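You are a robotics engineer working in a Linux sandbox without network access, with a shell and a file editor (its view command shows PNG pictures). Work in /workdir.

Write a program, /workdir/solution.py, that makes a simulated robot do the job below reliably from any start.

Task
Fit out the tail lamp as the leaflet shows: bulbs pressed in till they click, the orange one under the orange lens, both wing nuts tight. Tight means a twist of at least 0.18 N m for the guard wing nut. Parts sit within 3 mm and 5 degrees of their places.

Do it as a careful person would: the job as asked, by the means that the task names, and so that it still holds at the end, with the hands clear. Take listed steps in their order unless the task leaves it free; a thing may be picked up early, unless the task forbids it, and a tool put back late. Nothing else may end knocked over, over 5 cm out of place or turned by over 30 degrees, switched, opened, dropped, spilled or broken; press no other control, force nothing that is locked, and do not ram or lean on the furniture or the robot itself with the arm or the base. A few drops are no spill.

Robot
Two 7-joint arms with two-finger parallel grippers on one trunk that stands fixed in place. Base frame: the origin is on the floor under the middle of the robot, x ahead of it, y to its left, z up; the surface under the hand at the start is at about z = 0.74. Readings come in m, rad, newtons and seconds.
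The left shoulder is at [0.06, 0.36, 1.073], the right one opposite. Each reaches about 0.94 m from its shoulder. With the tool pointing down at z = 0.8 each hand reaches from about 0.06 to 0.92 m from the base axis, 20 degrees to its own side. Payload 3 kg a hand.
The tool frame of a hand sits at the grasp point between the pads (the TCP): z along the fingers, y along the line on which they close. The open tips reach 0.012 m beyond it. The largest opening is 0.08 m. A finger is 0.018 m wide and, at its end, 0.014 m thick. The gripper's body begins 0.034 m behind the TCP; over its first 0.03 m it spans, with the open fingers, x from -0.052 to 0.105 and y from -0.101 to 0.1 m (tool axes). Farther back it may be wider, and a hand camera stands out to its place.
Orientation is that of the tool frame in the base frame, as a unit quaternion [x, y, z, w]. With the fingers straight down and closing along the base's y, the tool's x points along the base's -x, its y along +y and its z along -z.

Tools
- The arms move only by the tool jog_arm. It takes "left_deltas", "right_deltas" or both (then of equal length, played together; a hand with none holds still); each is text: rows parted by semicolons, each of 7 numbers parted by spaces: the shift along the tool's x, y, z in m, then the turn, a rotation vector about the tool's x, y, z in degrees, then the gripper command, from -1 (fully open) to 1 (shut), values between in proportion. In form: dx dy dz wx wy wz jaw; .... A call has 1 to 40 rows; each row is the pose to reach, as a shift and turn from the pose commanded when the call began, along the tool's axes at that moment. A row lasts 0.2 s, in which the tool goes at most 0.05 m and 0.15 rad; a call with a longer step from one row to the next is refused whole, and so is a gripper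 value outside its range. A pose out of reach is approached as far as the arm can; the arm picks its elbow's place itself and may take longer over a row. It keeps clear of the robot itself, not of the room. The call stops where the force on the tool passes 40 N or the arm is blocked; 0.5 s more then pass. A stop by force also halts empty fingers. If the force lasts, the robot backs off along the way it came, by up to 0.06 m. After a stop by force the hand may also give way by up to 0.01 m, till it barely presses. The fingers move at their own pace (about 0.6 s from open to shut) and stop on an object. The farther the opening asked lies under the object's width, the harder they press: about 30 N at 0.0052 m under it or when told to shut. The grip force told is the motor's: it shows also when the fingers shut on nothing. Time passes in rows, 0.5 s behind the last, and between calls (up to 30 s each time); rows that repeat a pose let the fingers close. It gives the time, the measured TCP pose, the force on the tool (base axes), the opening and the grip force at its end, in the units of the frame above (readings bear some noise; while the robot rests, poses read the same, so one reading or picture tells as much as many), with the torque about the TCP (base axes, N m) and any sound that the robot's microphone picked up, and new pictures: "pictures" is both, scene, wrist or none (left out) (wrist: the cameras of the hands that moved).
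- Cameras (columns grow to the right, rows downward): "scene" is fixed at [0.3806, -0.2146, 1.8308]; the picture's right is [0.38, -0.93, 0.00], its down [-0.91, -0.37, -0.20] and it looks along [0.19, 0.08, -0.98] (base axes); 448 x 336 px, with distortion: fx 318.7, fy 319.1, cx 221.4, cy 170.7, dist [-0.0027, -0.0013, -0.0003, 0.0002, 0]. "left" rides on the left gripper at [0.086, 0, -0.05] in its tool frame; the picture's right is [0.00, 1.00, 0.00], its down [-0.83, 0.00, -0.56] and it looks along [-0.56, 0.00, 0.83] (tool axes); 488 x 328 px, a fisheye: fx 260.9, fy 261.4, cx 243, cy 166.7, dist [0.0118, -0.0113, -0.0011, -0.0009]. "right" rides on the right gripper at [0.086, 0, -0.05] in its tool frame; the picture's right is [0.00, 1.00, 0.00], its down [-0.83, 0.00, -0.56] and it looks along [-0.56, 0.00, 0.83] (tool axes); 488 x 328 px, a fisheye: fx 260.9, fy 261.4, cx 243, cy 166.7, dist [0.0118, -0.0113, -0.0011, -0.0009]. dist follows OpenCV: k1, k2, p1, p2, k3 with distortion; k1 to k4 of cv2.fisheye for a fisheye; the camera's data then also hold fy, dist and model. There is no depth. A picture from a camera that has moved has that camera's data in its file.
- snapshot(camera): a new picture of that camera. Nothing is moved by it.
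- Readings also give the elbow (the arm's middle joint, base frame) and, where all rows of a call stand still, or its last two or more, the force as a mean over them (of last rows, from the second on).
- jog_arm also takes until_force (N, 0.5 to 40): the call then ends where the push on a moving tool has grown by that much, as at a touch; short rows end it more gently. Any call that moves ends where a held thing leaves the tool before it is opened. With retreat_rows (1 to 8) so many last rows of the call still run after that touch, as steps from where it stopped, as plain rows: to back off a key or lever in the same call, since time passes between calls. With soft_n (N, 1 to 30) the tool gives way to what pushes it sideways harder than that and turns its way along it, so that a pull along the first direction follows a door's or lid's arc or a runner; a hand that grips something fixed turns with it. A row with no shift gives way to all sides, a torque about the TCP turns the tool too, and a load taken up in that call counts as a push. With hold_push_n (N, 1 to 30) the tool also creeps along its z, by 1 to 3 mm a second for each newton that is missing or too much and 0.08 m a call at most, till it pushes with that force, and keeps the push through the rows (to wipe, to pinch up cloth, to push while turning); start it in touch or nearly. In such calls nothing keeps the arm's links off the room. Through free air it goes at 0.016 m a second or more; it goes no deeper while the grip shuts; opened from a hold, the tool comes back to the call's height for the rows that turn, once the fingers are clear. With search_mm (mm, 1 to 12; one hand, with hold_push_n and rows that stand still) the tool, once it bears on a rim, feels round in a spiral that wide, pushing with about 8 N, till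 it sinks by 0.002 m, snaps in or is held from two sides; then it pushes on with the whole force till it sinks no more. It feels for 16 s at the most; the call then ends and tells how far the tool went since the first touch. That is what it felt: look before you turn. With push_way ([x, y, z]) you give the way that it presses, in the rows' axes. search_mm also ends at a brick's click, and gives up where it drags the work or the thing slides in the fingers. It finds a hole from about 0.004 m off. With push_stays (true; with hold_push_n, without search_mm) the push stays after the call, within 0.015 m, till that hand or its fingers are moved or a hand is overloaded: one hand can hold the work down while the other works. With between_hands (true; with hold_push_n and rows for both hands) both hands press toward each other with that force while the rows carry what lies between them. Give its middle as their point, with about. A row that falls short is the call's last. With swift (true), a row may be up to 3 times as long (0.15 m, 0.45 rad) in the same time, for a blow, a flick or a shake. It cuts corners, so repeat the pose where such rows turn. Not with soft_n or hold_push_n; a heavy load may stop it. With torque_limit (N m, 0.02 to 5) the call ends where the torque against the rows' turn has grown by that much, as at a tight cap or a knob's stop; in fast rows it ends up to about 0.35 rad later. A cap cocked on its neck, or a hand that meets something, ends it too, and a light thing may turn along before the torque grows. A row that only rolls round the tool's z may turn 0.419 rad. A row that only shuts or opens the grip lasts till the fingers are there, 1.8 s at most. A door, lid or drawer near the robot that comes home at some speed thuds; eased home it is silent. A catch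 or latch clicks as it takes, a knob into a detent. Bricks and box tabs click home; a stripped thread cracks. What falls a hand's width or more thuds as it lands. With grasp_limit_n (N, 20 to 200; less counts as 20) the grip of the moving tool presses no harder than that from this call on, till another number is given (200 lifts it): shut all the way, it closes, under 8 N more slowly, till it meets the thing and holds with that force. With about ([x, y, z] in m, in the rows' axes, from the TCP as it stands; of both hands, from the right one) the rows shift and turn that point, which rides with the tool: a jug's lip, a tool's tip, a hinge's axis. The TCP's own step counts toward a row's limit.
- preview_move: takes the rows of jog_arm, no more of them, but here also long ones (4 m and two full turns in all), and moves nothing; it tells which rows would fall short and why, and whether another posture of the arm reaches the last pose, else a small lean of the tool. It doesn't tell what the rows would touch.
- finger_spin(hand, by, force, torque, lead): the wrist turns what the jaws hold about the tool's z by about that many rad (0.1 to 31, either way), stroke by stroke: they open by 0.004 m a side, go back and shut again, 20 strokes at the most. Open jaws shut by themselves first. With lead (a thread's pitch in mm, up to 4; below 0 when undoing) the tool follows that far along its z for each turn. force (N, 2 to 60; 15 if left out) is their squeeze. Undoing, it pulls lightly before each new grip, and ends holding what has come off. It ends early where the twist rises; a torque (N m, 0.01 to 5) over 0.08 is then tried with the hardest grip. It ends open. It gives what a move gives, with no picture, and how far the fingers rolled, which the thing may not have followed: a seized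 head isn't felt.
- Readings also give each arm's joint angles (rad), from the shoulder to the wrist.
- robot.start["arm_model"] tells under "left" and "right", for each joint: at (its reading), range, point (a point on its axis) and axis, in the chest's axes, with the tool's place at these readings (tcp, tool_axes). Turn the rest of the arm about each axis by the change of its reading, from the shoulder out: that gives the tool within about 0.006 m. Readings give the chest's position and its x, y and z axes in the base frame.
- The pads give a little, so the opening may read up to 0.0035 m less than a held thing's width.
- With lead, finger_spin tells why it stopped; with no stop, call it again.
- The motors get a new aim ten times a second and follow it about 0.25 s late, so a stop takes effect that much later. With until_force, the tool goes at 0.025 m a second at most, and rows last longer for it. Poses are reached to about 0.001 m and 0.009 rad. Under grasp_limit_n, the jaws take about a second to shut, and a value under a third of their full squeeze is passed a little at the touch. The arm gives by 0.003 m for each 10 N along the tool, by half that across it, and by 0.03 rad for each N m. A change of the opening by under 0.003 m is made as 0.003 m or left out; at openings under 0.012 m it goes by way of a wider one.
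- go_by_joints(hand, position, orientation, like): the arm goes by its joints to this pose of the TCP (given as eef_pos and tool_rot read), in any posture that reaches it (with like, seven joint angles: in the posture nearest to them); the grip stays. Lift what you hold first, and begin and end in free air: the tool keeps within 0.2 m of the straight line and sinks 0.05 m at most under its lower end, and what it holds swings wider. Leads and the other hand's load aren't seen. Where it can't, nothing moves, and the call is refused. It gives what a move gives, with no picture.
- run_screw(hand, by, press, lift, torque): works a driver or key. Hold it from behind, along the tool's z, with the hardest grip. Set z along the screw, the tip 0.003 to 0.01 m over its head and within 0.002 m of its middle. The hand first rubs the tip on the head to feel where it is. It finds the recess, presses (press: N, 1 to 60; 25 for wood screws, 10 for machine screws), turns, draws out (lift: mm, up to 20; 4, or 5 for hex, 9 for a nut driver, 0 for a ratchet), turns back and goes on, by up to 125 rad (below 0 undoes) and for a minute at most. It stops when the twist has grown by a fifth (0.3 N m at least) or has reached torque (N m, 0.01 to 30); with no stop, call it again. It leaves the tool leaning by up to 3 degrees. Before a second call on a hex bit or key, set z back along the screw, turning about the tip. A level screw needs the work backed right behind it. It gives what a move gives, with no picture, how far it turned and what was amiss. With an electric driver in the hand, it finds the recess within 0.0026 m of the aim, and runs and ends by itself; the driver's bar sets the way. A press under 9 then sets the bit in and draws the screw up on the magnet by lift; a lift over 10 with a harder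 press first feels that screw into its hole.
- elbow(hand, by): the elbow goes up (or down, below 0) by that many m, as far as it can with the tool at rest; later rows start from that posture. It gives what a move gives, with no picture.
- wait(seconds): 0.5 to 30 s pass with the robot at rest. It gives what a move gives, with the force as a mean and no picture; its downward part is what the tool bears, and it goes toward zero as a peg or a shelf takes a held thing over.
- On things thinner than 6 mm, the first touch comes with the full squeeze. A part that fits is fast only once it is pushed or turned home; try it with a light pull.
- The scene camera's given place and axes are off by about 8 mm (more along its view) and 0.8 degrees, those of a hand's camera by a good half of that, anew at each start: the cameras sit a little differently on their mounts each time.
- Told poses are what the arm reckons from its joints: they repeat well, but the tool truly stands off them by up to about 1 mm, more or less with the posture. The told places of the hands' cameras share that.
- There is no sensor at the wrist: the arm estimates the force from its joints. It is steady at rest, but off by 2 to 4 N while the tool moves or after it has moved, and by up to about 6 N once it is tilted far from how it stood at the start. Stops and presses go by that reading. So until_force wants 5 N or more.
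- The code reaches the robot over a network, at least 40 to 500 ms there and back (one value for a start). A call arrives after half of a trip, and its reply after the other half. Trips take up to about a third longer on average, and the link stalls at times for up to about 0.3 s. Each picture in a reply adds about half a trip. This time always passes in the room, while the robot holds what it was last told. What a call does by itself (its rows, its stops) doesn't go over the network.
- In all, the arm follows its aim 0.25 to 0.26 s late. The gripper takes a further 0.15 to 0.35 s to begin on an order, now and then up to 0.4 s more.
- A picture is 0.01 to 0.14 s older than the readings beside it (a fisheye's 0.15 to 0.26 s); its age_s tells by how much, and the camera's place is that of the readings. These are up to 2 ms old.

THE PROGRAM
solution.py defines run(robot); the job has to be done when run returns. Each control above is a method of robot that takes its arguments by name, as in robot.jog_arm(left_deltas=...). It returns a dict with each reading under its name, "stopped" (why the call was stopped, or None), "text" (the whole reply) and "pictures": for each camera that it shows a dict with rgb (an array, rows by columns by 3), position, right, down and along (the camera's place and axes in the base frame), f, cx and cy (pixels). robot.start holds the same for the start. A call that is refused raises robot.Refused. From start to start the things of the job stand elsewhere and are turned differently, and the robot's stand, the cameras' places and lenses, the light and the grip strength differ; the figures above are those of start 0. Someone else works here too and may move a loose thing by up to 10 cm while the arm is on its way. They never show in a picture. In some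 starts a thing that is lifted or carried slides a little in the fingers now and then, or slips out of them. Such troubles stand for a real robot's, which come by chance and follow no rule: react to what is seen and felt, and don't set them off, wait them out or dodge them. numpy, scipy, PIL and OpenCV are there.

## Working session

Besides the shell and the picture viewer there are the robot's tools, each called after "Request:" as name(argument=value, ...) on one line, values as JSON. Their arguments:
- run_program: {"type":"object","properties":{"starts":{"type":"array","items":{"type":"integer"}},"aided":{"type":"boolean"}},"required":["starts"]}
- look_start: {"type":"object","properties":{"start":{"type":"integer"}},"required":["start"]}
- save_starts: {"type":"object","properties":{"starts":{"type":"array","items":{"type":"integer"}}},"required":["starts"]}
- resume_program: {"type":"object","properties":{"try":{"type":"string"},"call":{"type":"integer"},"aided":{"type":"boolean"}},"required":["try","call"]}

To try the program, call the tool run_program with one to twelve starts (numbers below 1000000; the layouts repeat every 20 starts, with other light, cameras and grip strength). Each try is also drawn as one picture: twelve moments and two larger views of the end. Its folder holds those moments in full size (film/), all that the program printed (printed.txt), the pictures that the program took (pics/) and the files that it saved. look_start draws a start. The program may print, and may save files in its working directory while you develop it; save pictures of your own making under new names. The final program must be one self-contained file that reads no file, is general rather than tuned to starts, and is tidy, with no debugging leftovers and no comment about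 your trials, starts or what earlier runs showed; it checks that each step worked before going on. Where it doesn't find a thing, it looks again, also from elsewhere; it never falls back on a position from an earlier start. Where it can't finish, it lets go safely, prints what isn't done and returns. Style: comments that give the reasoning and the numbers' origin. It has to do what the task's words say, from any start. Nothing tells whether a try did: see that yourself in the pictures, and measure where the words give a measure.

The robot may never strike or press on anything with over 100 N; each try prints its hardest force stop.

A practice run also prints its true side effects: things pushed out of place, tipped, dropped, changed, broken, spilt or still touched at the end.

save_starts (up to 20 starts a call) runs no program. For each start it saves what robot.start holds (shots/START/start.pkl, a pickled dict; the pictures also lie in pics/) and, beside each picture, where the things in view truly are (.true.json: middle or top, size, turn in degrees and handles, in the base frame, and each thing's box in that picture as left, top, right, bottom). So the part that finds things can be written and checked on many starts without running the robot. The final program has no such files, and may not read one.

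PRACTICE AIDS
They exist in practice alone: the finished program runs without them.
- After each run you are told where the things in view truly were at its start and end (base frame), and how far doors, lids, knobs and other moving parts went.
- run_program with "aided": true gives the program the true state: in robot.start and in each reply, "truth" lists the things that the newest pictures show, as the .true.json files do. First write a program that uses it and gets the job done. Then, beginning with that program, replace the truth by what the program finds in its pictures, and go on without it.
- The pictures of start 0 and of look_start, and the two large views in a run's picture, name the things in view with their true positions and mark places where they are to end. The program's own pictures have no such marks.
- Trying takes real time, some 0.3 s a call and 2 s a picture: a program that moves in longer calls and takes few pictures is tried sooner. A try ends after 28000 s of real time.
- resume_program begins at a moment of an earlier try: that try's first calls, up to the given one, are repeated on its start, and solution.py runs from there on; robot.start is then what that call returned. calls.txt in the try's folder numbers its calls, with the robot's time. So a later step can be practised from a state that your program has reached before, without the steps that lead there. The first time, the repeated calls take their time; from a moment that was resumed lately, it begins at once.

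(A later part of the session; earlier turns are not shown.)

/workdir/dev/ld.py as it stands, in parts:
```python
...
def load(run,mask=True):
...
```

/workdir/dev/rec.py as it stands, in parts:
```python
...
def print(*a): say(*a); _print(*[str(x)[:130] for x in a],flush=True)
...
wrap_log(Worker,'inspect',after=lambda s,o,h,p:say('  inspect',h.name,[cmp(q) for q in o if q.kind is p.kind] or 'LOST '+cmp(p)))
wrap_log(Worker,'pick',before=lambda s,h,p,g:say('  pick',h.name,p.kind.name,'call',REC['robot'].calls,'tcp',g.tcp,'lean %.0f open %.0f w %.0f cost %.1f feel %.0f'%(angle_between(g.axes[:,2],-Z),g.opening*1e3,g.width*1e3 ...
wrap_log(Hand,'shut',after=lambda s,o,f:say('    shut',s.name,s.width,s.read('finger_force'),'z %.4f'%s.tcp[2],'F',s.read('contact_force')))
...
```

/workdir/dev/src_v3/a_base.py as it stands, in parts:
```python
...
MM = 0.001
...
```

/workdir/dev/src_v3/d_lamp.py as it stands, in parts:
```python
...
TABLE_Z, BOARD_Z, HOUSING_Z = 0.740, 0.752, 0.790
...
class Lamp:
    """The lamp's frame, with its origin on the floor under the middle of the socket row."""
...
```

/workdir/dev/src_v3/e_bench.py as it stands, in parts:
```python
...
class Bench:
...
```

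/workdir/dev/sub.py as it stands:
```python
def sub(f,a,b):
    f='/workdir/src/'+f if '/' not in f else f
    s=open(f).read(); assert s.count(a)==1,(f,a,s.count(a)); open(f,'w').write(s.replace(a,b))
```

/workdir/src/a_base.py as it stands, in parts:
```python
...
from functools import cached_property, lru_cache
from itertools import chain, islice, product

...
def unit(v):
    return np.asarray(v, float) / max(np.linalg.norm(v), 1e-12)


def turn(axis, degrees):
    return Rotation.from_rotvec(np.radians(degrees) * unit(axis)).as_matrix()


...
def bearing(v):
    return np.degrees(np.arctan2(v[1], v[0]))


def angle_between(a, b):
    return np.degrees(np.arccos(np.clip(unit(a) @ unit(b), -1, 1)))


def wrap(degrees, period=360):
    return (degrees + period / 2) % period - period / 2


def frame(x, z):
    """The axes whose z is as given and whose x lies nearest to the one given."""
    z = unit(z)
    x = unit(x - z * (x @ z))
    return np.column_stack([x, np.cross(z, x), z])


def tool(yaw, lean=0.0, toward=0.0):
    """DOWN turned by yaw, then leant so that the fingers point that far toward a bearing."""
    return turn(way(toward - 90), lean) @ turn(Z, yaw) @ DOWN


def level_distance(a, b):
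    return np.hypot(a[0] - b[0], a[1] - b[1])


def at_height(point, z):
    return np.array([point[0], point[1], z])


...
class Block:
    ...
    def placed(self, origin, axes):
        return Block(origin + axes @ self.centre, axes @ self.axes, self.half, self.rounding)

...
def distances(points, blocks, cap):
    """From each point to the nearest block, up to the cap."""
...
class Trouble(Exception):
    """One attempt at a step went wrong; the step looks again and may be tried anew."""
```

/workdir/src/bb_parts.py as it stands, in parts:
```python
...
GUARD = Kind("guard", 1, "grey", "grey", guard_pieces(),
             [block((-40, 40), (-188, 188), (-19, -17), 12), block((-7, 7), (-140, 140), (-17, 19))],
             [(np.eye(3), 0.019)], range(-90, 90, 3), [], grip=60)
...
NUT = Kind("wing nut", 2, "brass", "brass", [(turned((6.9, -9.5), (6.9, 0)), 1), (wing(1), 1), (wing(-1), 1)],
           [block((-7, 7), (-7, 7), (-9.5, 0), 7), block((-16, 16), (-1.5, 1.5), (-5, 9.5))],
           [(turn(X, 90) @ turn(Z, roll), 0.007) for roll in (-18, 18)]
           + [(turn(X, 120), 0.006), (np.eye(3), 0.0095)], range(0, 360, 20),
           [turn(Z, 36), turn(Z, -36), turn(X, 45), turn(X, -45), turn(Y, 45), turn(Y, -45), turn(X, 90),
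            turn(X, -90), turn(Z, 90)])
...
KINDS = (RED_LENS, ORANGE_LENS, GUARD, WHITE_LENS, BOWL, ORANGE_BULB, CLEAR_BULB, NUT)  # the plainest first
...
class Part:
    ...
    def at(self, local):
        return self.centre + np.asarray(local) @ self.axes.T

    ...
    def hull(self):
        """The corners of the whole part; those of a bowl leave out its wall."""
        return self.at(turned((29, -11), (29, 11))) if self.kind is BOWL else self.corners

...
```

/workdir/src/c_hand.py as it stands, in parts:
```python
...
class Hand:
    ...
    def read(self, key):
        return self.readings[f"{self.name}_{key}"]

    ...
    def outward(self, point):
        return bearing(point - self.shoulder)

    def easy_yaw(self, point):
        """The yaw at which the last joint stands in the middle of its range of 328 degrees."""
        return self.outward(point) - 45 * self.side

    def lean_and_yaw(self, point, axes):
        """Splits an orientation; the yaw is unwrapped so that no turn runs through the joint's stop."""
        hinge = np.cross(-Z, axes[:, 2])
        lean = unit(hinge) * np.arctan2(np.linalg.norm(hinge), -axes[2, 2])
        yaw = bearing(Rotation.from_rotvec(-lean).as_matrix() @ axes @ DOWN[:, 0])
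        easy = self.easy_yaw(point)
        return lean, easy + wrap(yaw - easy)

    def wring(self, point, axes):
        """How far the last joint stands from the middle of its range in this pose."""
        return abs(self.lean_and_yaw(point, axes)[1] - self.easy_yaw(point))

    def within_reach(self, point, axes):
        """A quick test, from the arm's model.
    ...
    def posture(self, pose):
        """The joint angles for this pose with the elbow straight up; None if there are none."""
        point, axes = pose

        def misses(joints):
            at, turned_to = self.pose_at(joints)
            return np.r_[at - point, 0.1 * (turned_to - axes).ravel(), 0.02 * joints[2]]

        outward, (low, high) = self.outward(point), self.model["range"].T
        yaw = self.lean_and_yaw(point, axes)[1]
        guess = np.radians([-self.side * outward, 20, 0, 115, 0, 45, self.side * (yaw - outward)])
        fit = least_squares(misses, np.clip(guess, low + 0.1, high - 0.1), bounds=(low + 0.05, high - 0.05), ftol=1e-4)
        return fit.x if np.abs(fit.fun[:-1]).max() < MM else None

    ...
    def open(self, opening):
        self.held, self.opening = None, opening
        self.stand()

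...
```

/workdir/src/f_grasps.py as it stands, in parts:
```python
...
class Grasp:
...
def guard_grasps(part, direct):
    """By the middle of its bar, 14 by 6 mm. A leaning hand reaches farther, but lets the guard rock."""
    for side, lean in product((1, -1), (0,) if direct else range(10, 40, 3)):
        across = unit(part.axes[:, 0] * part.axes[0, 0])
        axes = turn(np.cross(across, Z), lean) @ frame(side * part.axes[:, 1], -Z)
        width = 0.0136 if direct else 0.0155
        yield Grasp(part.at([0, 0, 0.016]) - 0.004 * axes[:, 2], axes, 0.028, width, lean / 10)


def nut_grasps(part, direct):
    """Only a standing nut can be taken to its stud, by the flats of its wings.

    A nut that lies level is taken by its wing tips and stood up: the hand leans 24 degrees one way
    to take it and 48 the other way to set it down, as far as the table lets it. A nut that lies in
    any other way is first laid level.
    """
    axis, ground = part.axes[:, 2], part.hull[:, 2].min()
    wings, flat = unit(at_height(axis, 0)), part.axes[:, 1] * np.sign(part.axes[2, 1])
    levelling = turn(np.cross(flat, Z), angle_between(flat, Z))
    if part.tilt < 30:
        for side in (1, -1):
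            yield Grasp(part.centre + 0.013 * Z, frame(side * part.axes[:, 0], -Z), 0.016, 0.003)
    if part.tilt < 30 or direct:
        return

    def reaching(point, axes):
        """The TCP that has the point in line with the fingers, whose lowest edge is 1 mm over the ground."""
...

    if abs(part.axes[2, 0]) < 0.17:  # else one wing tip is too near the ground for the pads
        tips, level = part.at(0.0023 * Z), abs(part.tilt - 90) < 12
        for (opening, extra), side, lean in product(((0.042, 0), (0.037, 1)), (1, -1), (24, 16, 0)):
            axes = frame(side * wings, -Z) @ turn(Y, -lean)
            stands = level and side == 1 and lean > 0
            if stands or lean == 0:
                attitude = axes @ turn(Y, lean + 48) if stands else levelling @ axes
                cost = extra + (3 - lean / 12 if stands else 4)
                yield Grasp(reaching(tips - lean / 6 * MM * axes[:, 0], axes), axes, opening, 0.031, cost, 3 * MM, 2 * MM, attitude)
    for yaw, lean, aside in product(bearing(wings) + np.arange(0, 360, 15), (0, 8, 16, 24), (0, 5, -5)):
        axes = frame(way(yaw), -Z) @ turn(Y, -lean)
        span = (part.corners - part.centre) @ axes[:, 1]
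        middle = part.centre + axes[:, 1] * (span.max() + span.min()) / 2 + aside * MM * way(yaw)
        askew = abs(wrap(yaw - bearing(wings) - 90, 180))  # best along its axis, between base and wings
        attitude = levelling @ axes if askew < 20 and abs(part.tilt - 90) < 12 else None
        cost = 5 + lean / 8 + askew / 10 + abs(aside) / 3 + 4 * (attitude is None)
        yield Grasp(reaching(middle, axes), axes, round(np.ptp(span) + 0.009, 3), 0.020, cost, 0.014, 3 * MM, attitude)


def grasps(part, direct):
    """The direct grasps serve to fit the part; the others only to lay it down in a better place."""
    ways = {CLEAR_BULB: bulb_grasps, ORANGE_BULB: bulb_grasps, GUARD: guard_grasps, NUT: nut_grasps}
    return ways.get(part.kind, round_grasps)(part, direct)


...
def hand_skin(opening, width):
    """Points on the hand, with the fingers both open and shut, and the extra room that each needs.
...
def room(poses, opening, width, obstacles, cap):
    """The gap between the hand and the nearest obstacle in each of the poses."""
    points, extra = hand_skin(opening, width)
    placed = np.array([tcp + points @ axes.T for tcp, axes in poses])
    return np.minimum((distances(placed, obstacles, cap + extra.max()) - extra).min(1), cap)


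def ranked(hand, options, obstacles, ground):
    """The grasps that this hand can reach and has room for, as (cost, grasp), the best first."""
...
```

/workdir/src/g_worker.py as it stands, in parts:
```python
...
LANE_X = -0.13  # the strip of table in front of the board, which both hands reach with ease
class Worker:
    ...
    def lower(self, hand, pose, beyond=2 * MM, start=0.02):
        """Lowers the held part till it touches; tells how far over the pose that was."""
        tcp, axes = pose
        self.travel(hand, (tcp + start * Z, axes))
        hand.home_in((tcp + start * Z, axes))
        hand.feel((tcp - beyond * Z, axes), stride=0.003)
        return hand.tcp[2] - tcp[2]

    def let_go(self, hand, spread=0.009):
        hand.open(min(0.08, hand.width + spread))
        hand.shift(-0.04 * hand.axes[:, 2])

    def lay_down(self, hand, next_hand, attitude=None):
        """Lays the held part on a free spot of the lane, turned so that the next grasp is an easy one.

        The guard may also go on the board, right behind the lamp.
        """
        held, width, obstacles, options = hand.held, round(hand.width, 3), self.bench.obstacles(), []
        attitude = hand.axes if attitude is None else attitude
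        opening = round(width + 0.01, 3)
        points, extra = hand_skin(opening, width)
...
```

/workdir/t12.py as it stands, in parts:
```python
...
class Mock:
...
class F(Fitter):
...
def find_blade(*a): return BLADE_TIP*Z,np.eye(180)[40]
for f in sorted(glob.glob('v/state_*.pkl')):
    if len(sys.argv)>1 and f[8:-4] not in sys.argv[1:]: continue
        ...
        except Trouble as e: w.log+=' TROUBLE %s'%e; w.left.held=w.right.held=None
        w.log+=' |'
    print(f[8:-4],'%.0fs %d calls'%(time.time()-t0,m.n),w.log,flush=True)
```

```bash
cd /workdir && python3 - <<'E'
exec(open('dev/sub.py').read())
s=open('src/g_worker.py').read()
a=s.index('    def lay_down(self')
s=s[:a]+'''    def free_spots(self, hand, attitude):
        """Poses in which the hand can lay its part down: on the lane, or the guard also right behind the lamp."""
        held, width, obstacles = hand.held, round(hand.width, 3), self.bench.obstacles()
        opening = round(width + 0.01, 3)
        points, extra = hand_skin(opening, width)
        xs, yaws = (LANE_X, LANE_X - 0.05, LANE_X - 0.1), range(0, 360, 20)
        if held.kind is GUARD:
            xs, yaws = (*xs, 0.107), np.array([90, -90]) - bearing(attitude @ held.axes[:, 1])
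        for axes in (turn(Z, yaw) @ attitude for yaw in yaws):
            hanging = held.placed(np.zeros(3), axes)
            lowest, skin = min(hanging.hull[:, 2].min(), (points @ axes[2] - extra).min()), hanging.skin[::5]
            for x, y in product(xs, np.arange(-0.24, 0.33, 0.04)):
                tcp = self.bench.lamp.at(x, y, BOARD_Z if x > 0 else TABLE_Z) - at_height(hanging.centre, lowest)
                if hand.within_reach(tcp, axes) and min(level_distance(tcp, h.shoulder) for h in self.hands) > 0.38:
                    gap = distances(skin + tcp, obstacles, 0.04).min()
                    cost = (0.04 - gap) * 60 + level_distance(tcp, hand.tcp) * 5 + (hand.wring(tcp, axes) / 150) ** 2
                    if gap > 0.015:
                        yield Grasp(tcp, axes, opening, width, cost)

    def lay_down(self, hand, next_hand, attitude=None):
        """Lays the held part on a free spot, if it can so that the next hand has a good grasp of it there."""
        obstacles = self.bench.obstacles()
        spots = sorted(self.free_spots(hand, hand.axes if attitude is None else attitude), key=lambda spot: spot.cost)

        def handy(spot):
            part = hand.held.placed(*spot.pose)
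            first = next(chain(grasps(part, True), grasps(part, False)))
            return any(cost < first.cost + 1.2 for cost, _ in ranked(next_hand, [first], obstacles, []))

        for spot in chain(filter(handy, spots), spots):
            if any(cost < spot.cost + 2 for cost, _ in ranked(hand, [spot], obstacles, [])) and hand.posture(spot.pose) is not None:
                self.lower(hand, spot.pose, beyond=0.0)
                self.bench.loose.append(hand.held.placed(hand.tcp, hand.axes))
                return self.let_go(hand, 0.01)
        raise Trouble(f"there is no free spot for the {hand.held.kind.name}")


'''
open('src/g_worker.py','w').write(s)
sub('a_base.py','chain, islice, product','chain, product')
sub('f_grasps.py','''    for side, lean in product((1, -1), (0,) if direct else range(10, 40, 3)):
        across = unit(part.axes[:, 0] * part.axes[0, 0])
        axes = turn(np.cross(across, Z), lean) @ frame(side * part.axes[:, 1], -Z)
''','''    for side, lean in product((1, -1), (0,) if direct else range(10, 40, 3)):
        across = unit(part.axes[:, 0] * part.axes[0, 0])
        axes = turn(np.cross(across, Z), lean) @ frame(side * np.cross(Z, across), -Z)
''')
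sub('g_worker.py','''            first = next(chain(grasps(part, True), grasps(part, False)))
            return any(cost < first.cost + 1.2 for cost, _ in ranked(next_hand, [first], obstacles, []))
''','''            first = list(islice(chain(grasps(part, True), grasps(part, False)), 2))
            return any(cost < first[0].cost + 1.5 for cost, _ in ranked(next_hand, first, obstacles, []))
''')
sub('a_base.py','chain, product','chain, islice, product')
E
sed -i "s/w.log+=' |'/w.log+=' |'; w.log=__import__('re').sub(r' (clear|orang|bowl|red l|white)\/[lr]\\\\d+,\\\\d+(?=[ |])','',w.log)/" t12.py
(python3 t12.py 1 10 11 12 15 16 17 18 > v/a.txt 2>&1 &  python3 t12.py 19 2 3 4 5 6 7 9 > v/b.txt 2>&1; wait); cat v/a.txt v/b.txt | cut -c1-560
```

```text
1 25s 365 calls  | | | guard/r16,10>(-0.18,-0.00 t0 0.3s) guard/r14,0 | wing /l31,16>(-0.13,0.32 t26 0.7s) wing /l3,0 wing /l31,0>(-0.13,0.28 t90 0.8s) wing /r31,24>(-0.13,0.28 t18 0.6s) wing /r3,0 |
10 49s 476 calls  clear/l19,0>(-0.13,0.32 t124 0.8s) clear/l18,12>(-0.13,0.24 t90 0.7s) orang/l45,0>(-0.13,0.24 t90 0.8s) | | | guard/r16,13>(-0.18,0.00 t0 0.3s) guard/l14,0 | wing /l20,0>(-0.13,0.24 t90 0.7s) wing /r31,24>(-0.13,0.20 t18 0.6s) wing /l3,0 wing /l20,0>(-0.13,0.32 t90 0.6s) wing /l31,0>(-0.13,0.32 t90 0.7s) wing /l31,0>(-0.13,0.32 t90 0.7s) wing /l31,0>(-0.13,0.32 t90 0.7s) wing /l31,0>(-0.13,0.32 t90 0.7s) wing /l31,0>(-0.13,0.32 t90 0.7s) wing /l31,0>(-0.13,0.32 t90 0.7s) wing /l31,0>(-0.13,0.32 t90 0.8s) TROUBLE the wing nut could not b
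11 28s 384 calls  | | | guard/r16,13>(-0.18,0.00 t0 0.3s) guard/l14,0 | wing /l20,0>(-0.13,0.32 t90 0.7s) wing /r31,24>(-0.13,0.32 t18 0.6s) wing /l3,0 wing /l20,0>(-0.13,0.28 t90 0.7s) wing /l31,16>(-0.13,0.28 t26 0.6s) wing /r3,0 |
12 29s 409 calls  orang/l19,0>(-0.18,0.32 t68 0.9s) clear/l19,0>(-0.13,0.28 t122 0.9s) | | | guard/r16,25>(-0.18,0.08 t0 0.3s) guard/l14,0 | wing /l20,0>(-0.13,0.28 t90 0.8s) wing /l31,16>(-0.13,0.28 t26 0.6s) wing /l3,0 wing /l20,16>(-0.13,0.32 t90 0.8s) wing /l31,16>(-0.13,0.32 t26 0.6s) wing /r3,0 |
15 39s 423 calls  clear/l19,12>(-0.18,0.16 t124 0.6s) orang/r19,12>(-0.13,0.24 t90 0.5s) clear/l18,12>(-0.13,0.28 t90 0.5s) clear/l18,0>(-0.13,0.24 t90 0.6s) | | | guard/r14,0 | wing /l20,0>(-0.13,0.28 t90 0.5s) wing /l31,16>(-0.13,0.28 t26 0.5s) wing /l3,0 wing /l20,0>(-0.18,0.16 t90 0.7s) wing /l31,24>(-0.18,0.16 t18 0.5s) wing /r3,0 |
16 35s 423 calls  orang/r19,12>(-0.13,0.20 t90 0.5s) clear/l18,12>(-0.13,0.24 t90 0.5s) clear/l18,12>(-0.13,0.24 t90 0.5s) | | | guard/r14,0 | wing /l20,8>(-0.13,0.24 t90 0.6s) wing /r31,24>(-0.13,0.24 t18 0.5s) wing /l3,0 wing /l20,0>(-0.13,0.24 t90 0.5s) wing /l20,0>(-0.13,0.24 t90 0.5s) wing /r31,24>(-0.13,0.20 t18 0.5s) wing /r3,0 |
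   !! unreachable left [0.521 0.289 0.753] 15.999999999999995
   !! unreachable left [0.521 0.289 0.753] 15.999999999999995
17 30s 378 calls  clear/l19,0>(-0.13,0.32 t90 1.0s) orang/l19,0>(-0.13,0.32 t90 0.9s) clear/l18,12>(-0.13,0.32 t90 0.9s) | | | guard/r16,34>(-0.18,0.12 t0 0.3s) guard/l14,0 | wing /l20,0>(-0.13,0.32 t90 0.8s) wing /l31,16>(-0.13,0.32 t26 0.6s) wing /l3,0 TROUBLE there is no room to take the wing nut |
18 31s 395 calls  clear/l18,12>(-0.13,0.24 t90 0.6s) | | | guard/r14,0 | wing /l20,0>(-0.13,0.20 t90 0.6s) wing /r31,24>(-0.13,0.20 t18 0.5s) wing /l3,0 wing /l20,0>(-0.13,0.28 t90 0.5s) wing /l31,0>(-0.13,0.28 t90 0.5s) wing /r31,24>(-0.13,0.24 t18 0.5s) wing /r3,0 |
19 42s 434 calls  orang/l18,0>(-0.13,0.24 t90 0.6s) | | | guard/r14,0 | wing /l20,0>(-0.13,0.28 t90 0.6s) wing /r31,24>(-0.13,0.28 t18 0.5s) wing /l3,0 wing /l20,0>(-0.13,0.32 t90 0.5s) wing /l31,0>(-0.13,0.32 t90 0.5s) wing /l31,0>(-0.13,0.32 t90 0.5s) wing /l31,0>(-0.13,0.32 t90 0.5s) wing /l31,0>(-0.13,0.32 t90 0.5s) wing /l31,0>(-0.13,0.32 t90 0.6s) wing /l31,0>(-0.13,0.32 t90 0.6s) wing /l31,0>(-0.13,0.32 t90 0.5s) TROUBLE the wing nut could not be brought to lie well |
2 24s 351 calls  clear/l19,0>(-0.13,0.16 t90 0.7s) | | | guard/l14,0 | wing /l31,24>(-0.18,0.12 t18 0.7s) wing /l3,0 wing /l31,16>(-0.18,0.12 t26 0.7s) wing /r3,0 |
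3 38s 403 calls  | | | guard/r14,0 | wing /l31,24>(-0.13,0.28 t18 0.5s) wing /l3,0 wing /l31,0>(-0.13,0.28 t90 0.6s) wing /l31,0>(-0.13,0.28 t90 0.6s) wing /l31,0>(-0.13,0.28 t90 0.5s) wing /l31,0>(-0.13,0.28 t90 0.6s) wing /l31,0>(-0.13,0.28 t90 0.6s) wing /l31,0>(-0.13,0.28 t90 0.5s) wing /l31,0>(-0.13,0.28 t90 0.5s) wing /l31,0>(-0.13,0.28 t90 0.5s) TROUBLE the wing nut could not be brought to lie well |
4 23s 342 calls  | | | guard/r14,0 | wing /l31,24>(-0.13,0.28 t18 0.5s) wing /l3,0 wing /l31,24>(-0.13,0.32 t18 0.5s) wing /r3,0 |
5 24s 393 calls  clear/l19,0>(-0.13,0.32 t90 0.8s) clear/l19,0>(-0.13,0.32 t90 0.9s) orang/l18,12>(-0.13,0.24 t90 0.8s) | | | guard/r16,34>(-0.18,0.12 t0 0.3s) guard/l14,0 | wing /l31,24>(-0.13,0.28 t18 0.7s) wing /l3,0 wing /l31,24>(-0.13,0.28 t18 0.7s) wing /r3,0 |
6 29s 391 calls  orang/l19,0>(-0.13,0.32 t90 0.7s) | | | guard/l16,13>(-0.18,0.00 t0 0.3s) guard/l14,0 | wing /l20,0>(-0.13,0.32 t90 0.7s) wing /l31,16>(-0.13,0.32 t26 0.7s) wing /l3,0 wing /l20,0>(-0.13,0.28 t90 0.7s) wing /r31,24>(-0.13,0.28 t18 0.6s) wing /r3,0 |
7 42s 387 calls  | | | guard/l16,16>(-0.18,0.00 t0 0.3s) guard/l14,0 | wing /l20,0>(-0.13,0.32 t90 0.7s) wing /l31,0>(-0.13,0.32 t90 0.7s) wing /l31,0>(-0.13,0.32 t90 0.7s) wing /l31,0>(-0.13,0.32 t90 0.8s) wing /l31,0>(-0.13,0.32 t90 0.8s) wing /l31,0>(-0.13,0.32 t90 0.8s) wing /l31,0>(-0.13,0.32 t90 0.8s) wing /l31,0>(-0.13,0.32 t90 0.8s) TROUBLE the wing nut could not be brought to lie well |
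9 45s 459 calls  clear/l19,0>(-0.13,0.24 t90 0.7s) clear/l45,0>(-0.13,0.32 t90 0.8s) | | | guard/r16,10>(-0.18,0.00 t0 0.4s) guard/l14,0 | wing /l20,0>(-0.13,0.32 t90 0.7s) wing /l31,16>(-0.13,0.32 t26 0.6s) wing /l3,0 wing /l20,0>(-0.13,0.32 t73 0.7s) wing /l20,0>(-0.13,0.32 t73 0.7s) wing /l20,0>(-0.13,0.32 t73 0.7s) wing /l20,0>(-0.13,0.32 t73 0.7s) wing /l20,0>(-0.13,0.32 t73 0.7s) wing /l20,0>(-0.13,0.32 t73 0.7s) wing /l20,0>(-0.13,0.32 t73 0.7s) wing /l20,0>(-0.13,0.32 t73 0.7s) TROUBLE the wing nut could not be brought to lie well |
```

```bash
cd /workdir && python3 - <<'E'
exec(open('dev/sub.py').read())
sub('f_grasps.py','cost = extra + (3 - lean / 12 if stands else 4)','cost = extra + ((24 - lean) / 4 if stands else 10)')
sub('f_grasps.py','cost = 5 + lean / 8 + askew','cost = 11 + lean / 8 + askew')
sub('g_worker.py','''        """Poses in which the hand can lay its part down: on the lane, or the guard also right behind the lamp."""''','''        """Poses in which the hand can lay its part on the lane."""''')
sub('g_worker.py','''        xs, yaws = (LANE_X, LANE_X - 0.05, LANE_X - 0.1), range(0, 360, 20)
        if held.kind is GUARD:
            xs, yaws = (*xs, 0.107), np.array([90, -90]) - bearing(attitude @ held.axes[:, 1])
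''','''        yaws = np.array([90, -90]) - bearing(attitude @ held.axes[:, 1]) if held.kind is GUARD else range(0, 360, 20)
''')
sub('g_worker.py','''            for x, y in product(xs, np.arange(-0.24, 0.33, 0.04)):
                tcp = self.bench.lamp.at(x, y, BOARD_Z if x > 0 else TABLE_Z) - at_height(hanging.centre, lowest)''','''            for x, y in product((LANE_X, LANE_X - 0.05, LANE_X - 0.1), np.arange(-0.24, 0.33, 0.04)):
                tcp = self.bench.lamp.at(x, y, TABLE_Z) - at_height(hanging.centre, lowest)''')
sub('g_worker.py','''            return any(cost < first[0].cost + 1.5 for cost, _ in ranked(next_hand, first, obstacles, []))''','''            return any(cost < first[0].cost + 1.5 for cost, _ in ranked(next_hand, first, obstacles, self.bench.ground))''')
E
cat > t13.py <<'E'
src=open('t12.py').read(); exec(src[:src.index("for f in sorted(glob.glob('v/state_")])
H,yaw,ps=pickle.load(open('v/state_17.pkl','rb')); m=Mock(); w=m.w=F(m)
w.bench=Bench(Lamp(H,yaw)); w.bench.loose=[Part(KINDS[k],c,a) for k,c,a in ps if KINDS[k] is NUT]
for p in w.bench.loose:
    print(p.centre,p.tilt,p.axes[2,0],bearing(p.axes[:,2]),p.centre-H)
    gs=list(grasps(p,False)); print(len(gs),sum(w.left.within_reach(*g.pose) for g in gs),[ (round(room([g.pose],g.opening,g.width,w.bench.ground,0.01)[0]*1000,1),round(room([g.pose],g.opening,g.width,w.bench.obstacles([p]),0.01)[0]*1000,1)) for g in gs if w.left.within_reach(*g.pose)])
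    for c,g in ranked(w.left,gs,w.bench.obstacles([p]),w.bench.ground)[:9]: print('  ',c,angle_between(g.axes[:,2],-Z),w.left.posture(g.pose))
rng=np.random.default_rng(0); n=bad=0; t=time.time()
for i in range(600):
    h=w.hands[i%2]; p=np.array([rng.uniform(0.33,0.95),rng.uniform(-0.5,0.45),rng.uniform(0.75,0.95)]); ax=tool(rng.uniform(0,360),rng.choice([0,8,16,24,48]),rng.uniform(0,360))
    if h.within_reach(p,ax):
        n+=1; j=h.posture((p,ax))
        if j is None: bad+=1; print('fail',h.name,p,'d %.2f'%level_distance(p,h.shoulder),'lean %.0f'%angle_between(ax[:,2],-Z),'to %.0f'%wrap(bearing(ax[:,2])-h.outward(p)),'yaw %.0f'%(h.lean_and_yaw(p,ax)[1]-h.easy_yaw(p)))
        elif abs(j[2])>0.1 or abs(j[4])>1.8: print('odd',h.name,p,np.degrees(j).round())
print(n,bad,(time.time()-t)/n)
E
python3 t13.py | cut -c1-400
```

```text
[0.752 0.274 0.759] 90.0 0.3227845227142501 -72.97562607191574 [ 0.099  0.303 -0.015]
288 238 [(np.float64(1.0), np.float64(7.1)), (np.float64(1.0), np.float64(2.1)), (np.float64(1.0), np.float64(10.0)), (np.float64(1.0), np.float64(6.8)), (np.float64(1.0), np.float64(2.0)), (np.float64(1.0), np.float64(10.0)), (np.float64(1.0), np.float64(6.3)), (np.float64(1.0), np.float64(1.4)), (np.float64(1.0), np.float64(10.0)), (np.float64(1.0), np.float64(5.6)), (np.float64(1.0), np.float64
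   11.331962700442771 0.0 [ 0.124  0.883 -0.     1.551 -0.     0.708  0.421]
   11.853476569753566 0.0 [ 0.124  0.883 -0.     1.55  -0.     0.709 -2.72 ]
   12.332292149191794 7.999999999999981 [ 0.129  0.84  -0.     1.673 -0.119  0.504  0.527]
   12.70398360082138 0.0 [ 0.125  0.883 -0.     1.55  -0.     0.708  0.16 ]
   12.854003362263215 7.999999999999981 [ 0.112  0.945  0.     1.397  0.069  0.928 -2.777]
   12.9921606257613 0.0 [ 0.125  0.884 -0.     1.548 -0.     0.709  0.684]
   12.997027688847632 0.0 [ 0.121  0.896 -0.     1.526 -0.     0.72   0.418]
   13.00025610384503 0.0 [ 0.127  0.87  -0.     1.575 -0.     0.696  0.424]
   13.137535806024607 0.0 [ 0.125  0.885 -0.     1.547 -0.     0.71  -2.458]
[0.716 0.371 0.759] 90.00000000000001 -0.5503209281801709 66.18003002370338 [ 0.064  0.401 -0.015]
288 240 [(np.float64(-2.2), np.float64(10.0)), (np.float64(-2.2), np.float64(10.0)), (np.float64(-2.2), np.float64(10.0)), (np.float64(-2.2), np.float64(10.0)), (np.float64(-1.7), np.float64(10.0)), (np.float64(-2.2), np.float64(10.0)), (np.float64(-2.2), np.float64(10.0)), (np.float64(-1.2), np.float64(10.0)), (np.float64(-2.2), np.float64(10.0)), (np.float64(-2.2), np.float64(10.0)), (np.float64
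   24.14674809758907 24.000000000000004 [-0.089  0.807  0.     1.704  0.652  0.734 -2.066]
   24.779765659631778 15.999999999999972 [-0.066  0.794  0.     1.729  0.466  0.66  -1.905]
   25.78028031644534 24.000000000000004 [-0.097  0.807  0.     1.703  0.65   0.737 -2.071]
   26.379193238156994 15.999999999999972 [-0.073  0.819  0.     1.666  0.399  0.763 -2.103]
   27.379888437940885 24.000000000000004 [-0.108  0.847  0.     1.61   0.538  0.875 -2.221]
fail right [0.552 0.043 0.814] d 0.64 lean 48 to 82 yaw 130
fail right [ 0.424 -0.311  0.836] d 0.37 lean 48 to 62 yaw 132
fail left [0.55  0.369 0.9  ] d 0.49 lean 24 to 8 yaw 142
fail right [ 0.512 -0.066  0.759] d 0.54 lean 16 to -66 yaw -147
fail left [0.359 0.416 0.855] d 0.30 lean 8 to -76 yaw -58
fail right [ 0.422 -0.395  0.785] d 0.36 lean 48 to 94 yaw 108
fail left [0.753 0.158 0.865] d 0.72 lean 48 to 54 yaw 143
odd right [ 0.439 -0.005  0.794] [  36.   25.    6.  134.   13.   19. -206.]
fail left [ 0.63  -0.077  0.867] d 0.72 lean 48 to -69 yaw -121
fail right [ 0.497 -0.318  0.768] d 0.44 lean 24 to 71 yaw 150
fail left [ 0.406 -0.025  0.843] d 0.52 lean 48 to -65 yaw -109
fail right [ 0.372 -0.258  0.838] d 0.33 lean 16 to 91 yaw 127
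fail left [ 0.58  -0.151  0.779] d 0.73 lean 48 to 69 yaw 143
fail right [ 0.6   -0.265  0.906] d 0.55 lean 16 to 38 yaw 148
293 13 0.0045802373528073675
```

```bash
cd /workdir && python3 - <<'E'
exec(open('dev/sub.py').read())
sub('f_grasps.py','''    axis, ground = part.axes[:, 2], part.hull[:, 2].min()
    wings, flat = unit(at_height(axis, 0)), part.axes[:, 1] * np.sign(part.axes[2, 1])
''','''    ground = max(part.hull[:, 2].min(), BOARD_Z if part.centre[2] > BOARD_Z + 3 * MM else TABLE_Z)
    wings, flat = unit(at_height(part.axes[:, 2], 0)), part.axes[:, 1] * np.sign(part.axes[2, 1])
''')
sub('c_hand.py','0.02 * joints[2]]','0.002 * joints[2]]')
sub('c_hand.py','''        """The joint angles for this pose with the elbow straight up; None if there are none."""''','''        """The joint angles for this pose, with the elbow straight up or nearly so; None if there are none."""''')
sub('c_hand.py','''        return fit.x if np.abs(fit.fun[:-1]).max() < MM else None''','''        return fit.x if np.abs(fit.fun[:-1]).max() < MM and abs(fit.x[2]) < 0.5 else None''')
E
python3 t13.py | cut -c1-200 | tail -22
(python3 t12.py 1 10 11 12 15 16 17 18 > v/a.txt 2>&1 &  python3 t12.py 19 2 3 4 5 6 7 9 > v/b.txt 2>&1; wait); cat v/a.txt v/b.txt | sed 's/.*guard/guard/' | cut -c1-400
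```

```text
   12.585882915150744 0.0 [-0.018  0.78  -0.     1.752 -0.     0.609 -0.172]
   12.694533927080313 0.0 [-0.02   0.77  -0.     1.773 -0.     0.599 -0.436]
   12.695561422641969 0.0 [-0.014  0.791  0.     1.731 -0.     0.62  -0.429]
   13.028142845171825 15.999999999999972 [ 0.005  0.735  0.     1.925  0.462  0.249 -0.846]
   13.501821133275982 7.999999999999981 [-0.022  0.753  0.     1.837  0.206  0.453 -0.881]
   13.585808777683937 7.999999999999981 [-0.018  0.746  0.     1.867  0.062  0.392 -0.228]
fail right [0.552 0.043 0.814] d 0.64 lean 48 to 82 yaw 130
fail right [ 0.424 -0.311  0.836] d 0.37 lean 48 to 62 yaw 132
fail left [0.55  0.369 0.9  ] d 0.49 lean 24 to 8 yaw 142
odd right [ 0.512 -0.066  0.759] [ 62.  35. -25. 130.  -6.  13. 116.]
fail left [0.359 0.416 0.855] d 0.30 lean 8 to -76 yaw -58
fail left [0.464 0.306 0.87 ] d 0.41 lean 0 to 8 yaw 106
fail right [ 0.422 -0.395  0.785] d 0.36 lean 48 to 94 yaw 108
fail left [0.753 0.158 0.865] d 0.72 lean 48 to 54 yaw 143
odd right [ 0.439 -0.005  0.794] [  35.   25.    8.  134.   13.   19. -206.]
fail left [ 0.63  -0.077  0.867] d 0.72 lean 48 to -69 yaw -121
fail right [ 0.497 -0.318  0.768] d 0.44 lean 24 to 71 yaw 150
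fail left [ 0.406 -0.025  0.843] d 0.52 lean 48 to -65 yaw -109
fail right [ 0.372 -0.258  0.838] d 0.33 lean 16 to 91 yaw 127
fail left [ 0.58  -0.151  0.779] d 0.73 lean 48 to 69 yaw 143
fail right [ 0.6   -0.265  0.906] d 0.55 lean 16 to 38 yaw 148
293 13 0.009160199669847716
guard/r14,0 | wing /l31,16>(-0.13,0.32 t26 0.7s) wing /l3,0 wing /l31,0>(-0.13,0.28 t90 0.8s) wing /r31,24>(-0.13,0.28 t18 0.7s) wing /r3,0 |
guard/l14,0 | wing /l20,0>(-0.13,0.20 t90 0.8s) wing /r31,24>(-0.13,0.20 t18 0.8s) wing /l3,0 wing /l20,0>(-0.13,0.32 t90 0.7s) wing /r31,24>(-0.13,0.32 t18 0.8s) wing /r3,0 |
   ! posture left [ 38.  17. -26. 151. -38.  14. 116.] [0.47  0.28  0.793]
   ! posture left [ 39.  26. -28. 148. -36.   6. 116.] [0.474 0.291 0.753]
   ! posture left [ 39.  26. -28. 148. -36.   6. 116.] [0.474 0.291 0.753]
   ! posture left [ 36.  20. -26. 150. -39.  12. 116.] [0.474 0.291 0.783]
   ! posture left [ 25.  11. -15. 151. -42.  19. 116.] [0.474 0.291 0.82 ]
guard/l14,0 | wing /l20,0>(-0.13,0.32 t90 0.7s) wing /l31,16>(-0.13,0.32 t26 0.7s) wing /l3,0 wing /l20,0>(-0.18,0.28 t90 0.9s) wing /l31,16>(-0.18,0.28 t26 0.6s) wing /r3,0 |
guard/l14,0 | wing /l20,0>(-0.13,0.28 t90 0.8s) wing /l31,16>(-0.13,0.28 t26 0.6s) wing /l3,0 wing /l20,16>(-0.13,0.32 t90 0.9s) wing /l31,16>(-0.13,0.32 t26 0.7s) wing /r3,0 |
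guard/r14,0 | wing /l20,0>(-0.13,0.28 t90 0.5s) wing /l31,16>(-0.13,0.28 t26 0.5s) wing /l3,0 wing /l20,0>(-0.18,0.16 t90 0.7s) wing /l31,24>(-0.18,0.16 t18 0.6s) wing /r3,0 |
   ! posture right [ -17.   22.   17.  151.   54.   -2. -206.] [ 0.474 -0.42   0.773]
   ! posture right [ -17.   22.   17.  151.   54.   -2. -206.] [ 0.474 -0.42   0.773]
   ! posture right [ 67.  44. -12. 117. -13.  -4.  32.] [0.422 0.169 0.754]
   ! posture right [ 67.  44. -12. 117. -13.  -4.  32.] [0.422 0.169 0.754]
   !! unreachable right [0.416 0.205 0.781] 48.00000000000001
   ! posture right [ 69.  79.  -8.  26. -20. 114. -38.] [0.416 0.205 0.841]
guard/r14,0 | wing /l20,8>(-0.13,0.20 t90 0.6s) wing /r31,24>(-0.13,0.20 t18 0.6s) wing /l3,0 wing /l20,0>(-0.13,0.24 t90 0.5s) wing /l20,0>(-0.13,0.24 t90 0.6s) wing /r31,24>(-0.13,0.20 t18 0.6s) wing /r3,0 |
   ! posture left [ 19.  28.  -8. 138. -59.  11. 116.] [0.521 0.249 0.753]
   ! posture left [ 19.  28.  -8. 138. -59.  11. 116.] [0.521 0.249 0.753]
guard/l14,0 | wing /l20,0>(-0.13,0.28 t90 0.9s) wing /l31,16>(-0.13,0.28 t26 0.7s) wing /l3,0 TROUBLE there is no room to take the wing nut |
guard/r14,0 | wing /l20,0>(-0.13,0.28 t90 0.5s) wing /r31,24>(-0.13,0.20 t18 0.6s) wing /l3,0 wing /l20,0>(-0.18,0.16 t90 0.7s) wing /l31,24>(-0.18,0.16 t18 0.6s) wing /r3,0 |
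   ! posture left [ 42.  17.  -8. 147. -56.  14. 116.] [0.412 0.105 0.793]
   ! posture left [ 55.  27. -22. 144. -53.   5. 116.] [0.422 0.11  0.753]
   ! posture left [ 55.  27. -22. 144. -53.   5. 116.] [0.422 0.11  0.753]
   ! posture left [ 43.  20. -11. 146. -57.  12. 116.] [0.422 0.11  0.783]
   ! posture right [ 71.  84.  -8.  26. -24. 106. -42.] [0.411 0.223 0.782]
guard/r14,0 | wing /l20,0>(-0.13,0.24 t90 0.6s) wing /l31,16>(-0.13,0.24 t26 0.6s) wing /l3,0 wing /l20,0>(-0.13,0.32 t90 0.5s) wing /r31,16>(-0.13,0.32 t26 0.6s) wing /r3,0 |
guard/l14,0 | wing /l31,24>(-0.18,0.12 t18 0.9s) wing /l3,0 wing /l31,24>(-0.18,0.12 t18 0.9s) wing /r3,0 |
guard/r14,0 | wing /l31,24>(-0.13,0.28 t18 0.5s) wing /l3,0 wing /l31,0>(-0.13,0.28 t90 0.7s) wing /r31,24>(-0.13,0.20 t18 0.6s) wing /r3,0 |
guard/r14,0 | wing /l31,24>(-0.13,0.28 t18 0.6s) wing /l3,0 wing /l31,24>(-0.13,0.32 t18 0.5s) wing /r3,0 |
guard/l14,0 | wing /l31,24>(-0.13,0.28 t18 0.9s) wing /l3,0 wing /l31,24>(-0.13,0.28 t18 0.8s) wing /r3,0 |
guard/l14,0 | wing /l20,0>(-0.13,0.32 t90 0.7s) wing /l31,16>(-0.13,0.32 t26 0.7s) wing /l3,0 wing /l20,0>(-0.13,0.28 t90 0.8s) wing /r31,24>(-0.13,0.28 t18 0.8s) wing /r3,0 |
guard/l14,0 | wing /l20,0>(-0.13,0.32 t90 0.7s) wing /r31,24>(-0.13,0.32 t18 0.7s) wing /l3,0 wing /l20,0>(-0.13,0.28 t90 0.8s) wing /l20,0>(-0.18,0.20 t90 0.7s) wing /l31,24>(-0.18,0.20 t18 0.7s) wing /r3,0 |
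guard/l14,0 | wing /l20,0>(-0.13,0.32 t90 0.8s) wing /l31,16>(-0.13,0.32 t26 0.7s) wing /l3,0 wing /l20,0>(-0.13,0.32 t73 0.8s) wing /l20,0>(-0.13,0.32 t73 0.7s) wing /l20,0>(-0.13,0.32 t73 0.7s) wing /l20,0>(-0.13,0.32 t73 0.7s) wing /l20,0>(-0.13,0.32 t73 0.7s) wing /l20,0>(-0.13,0.32 t73 0.7s) wing /l20,0>(-0.13,0.32 t73 0.7s) wing /l20,0>(-0.13,0.32 t73 0.7s) TROUBLE the wing nut could not be 
```

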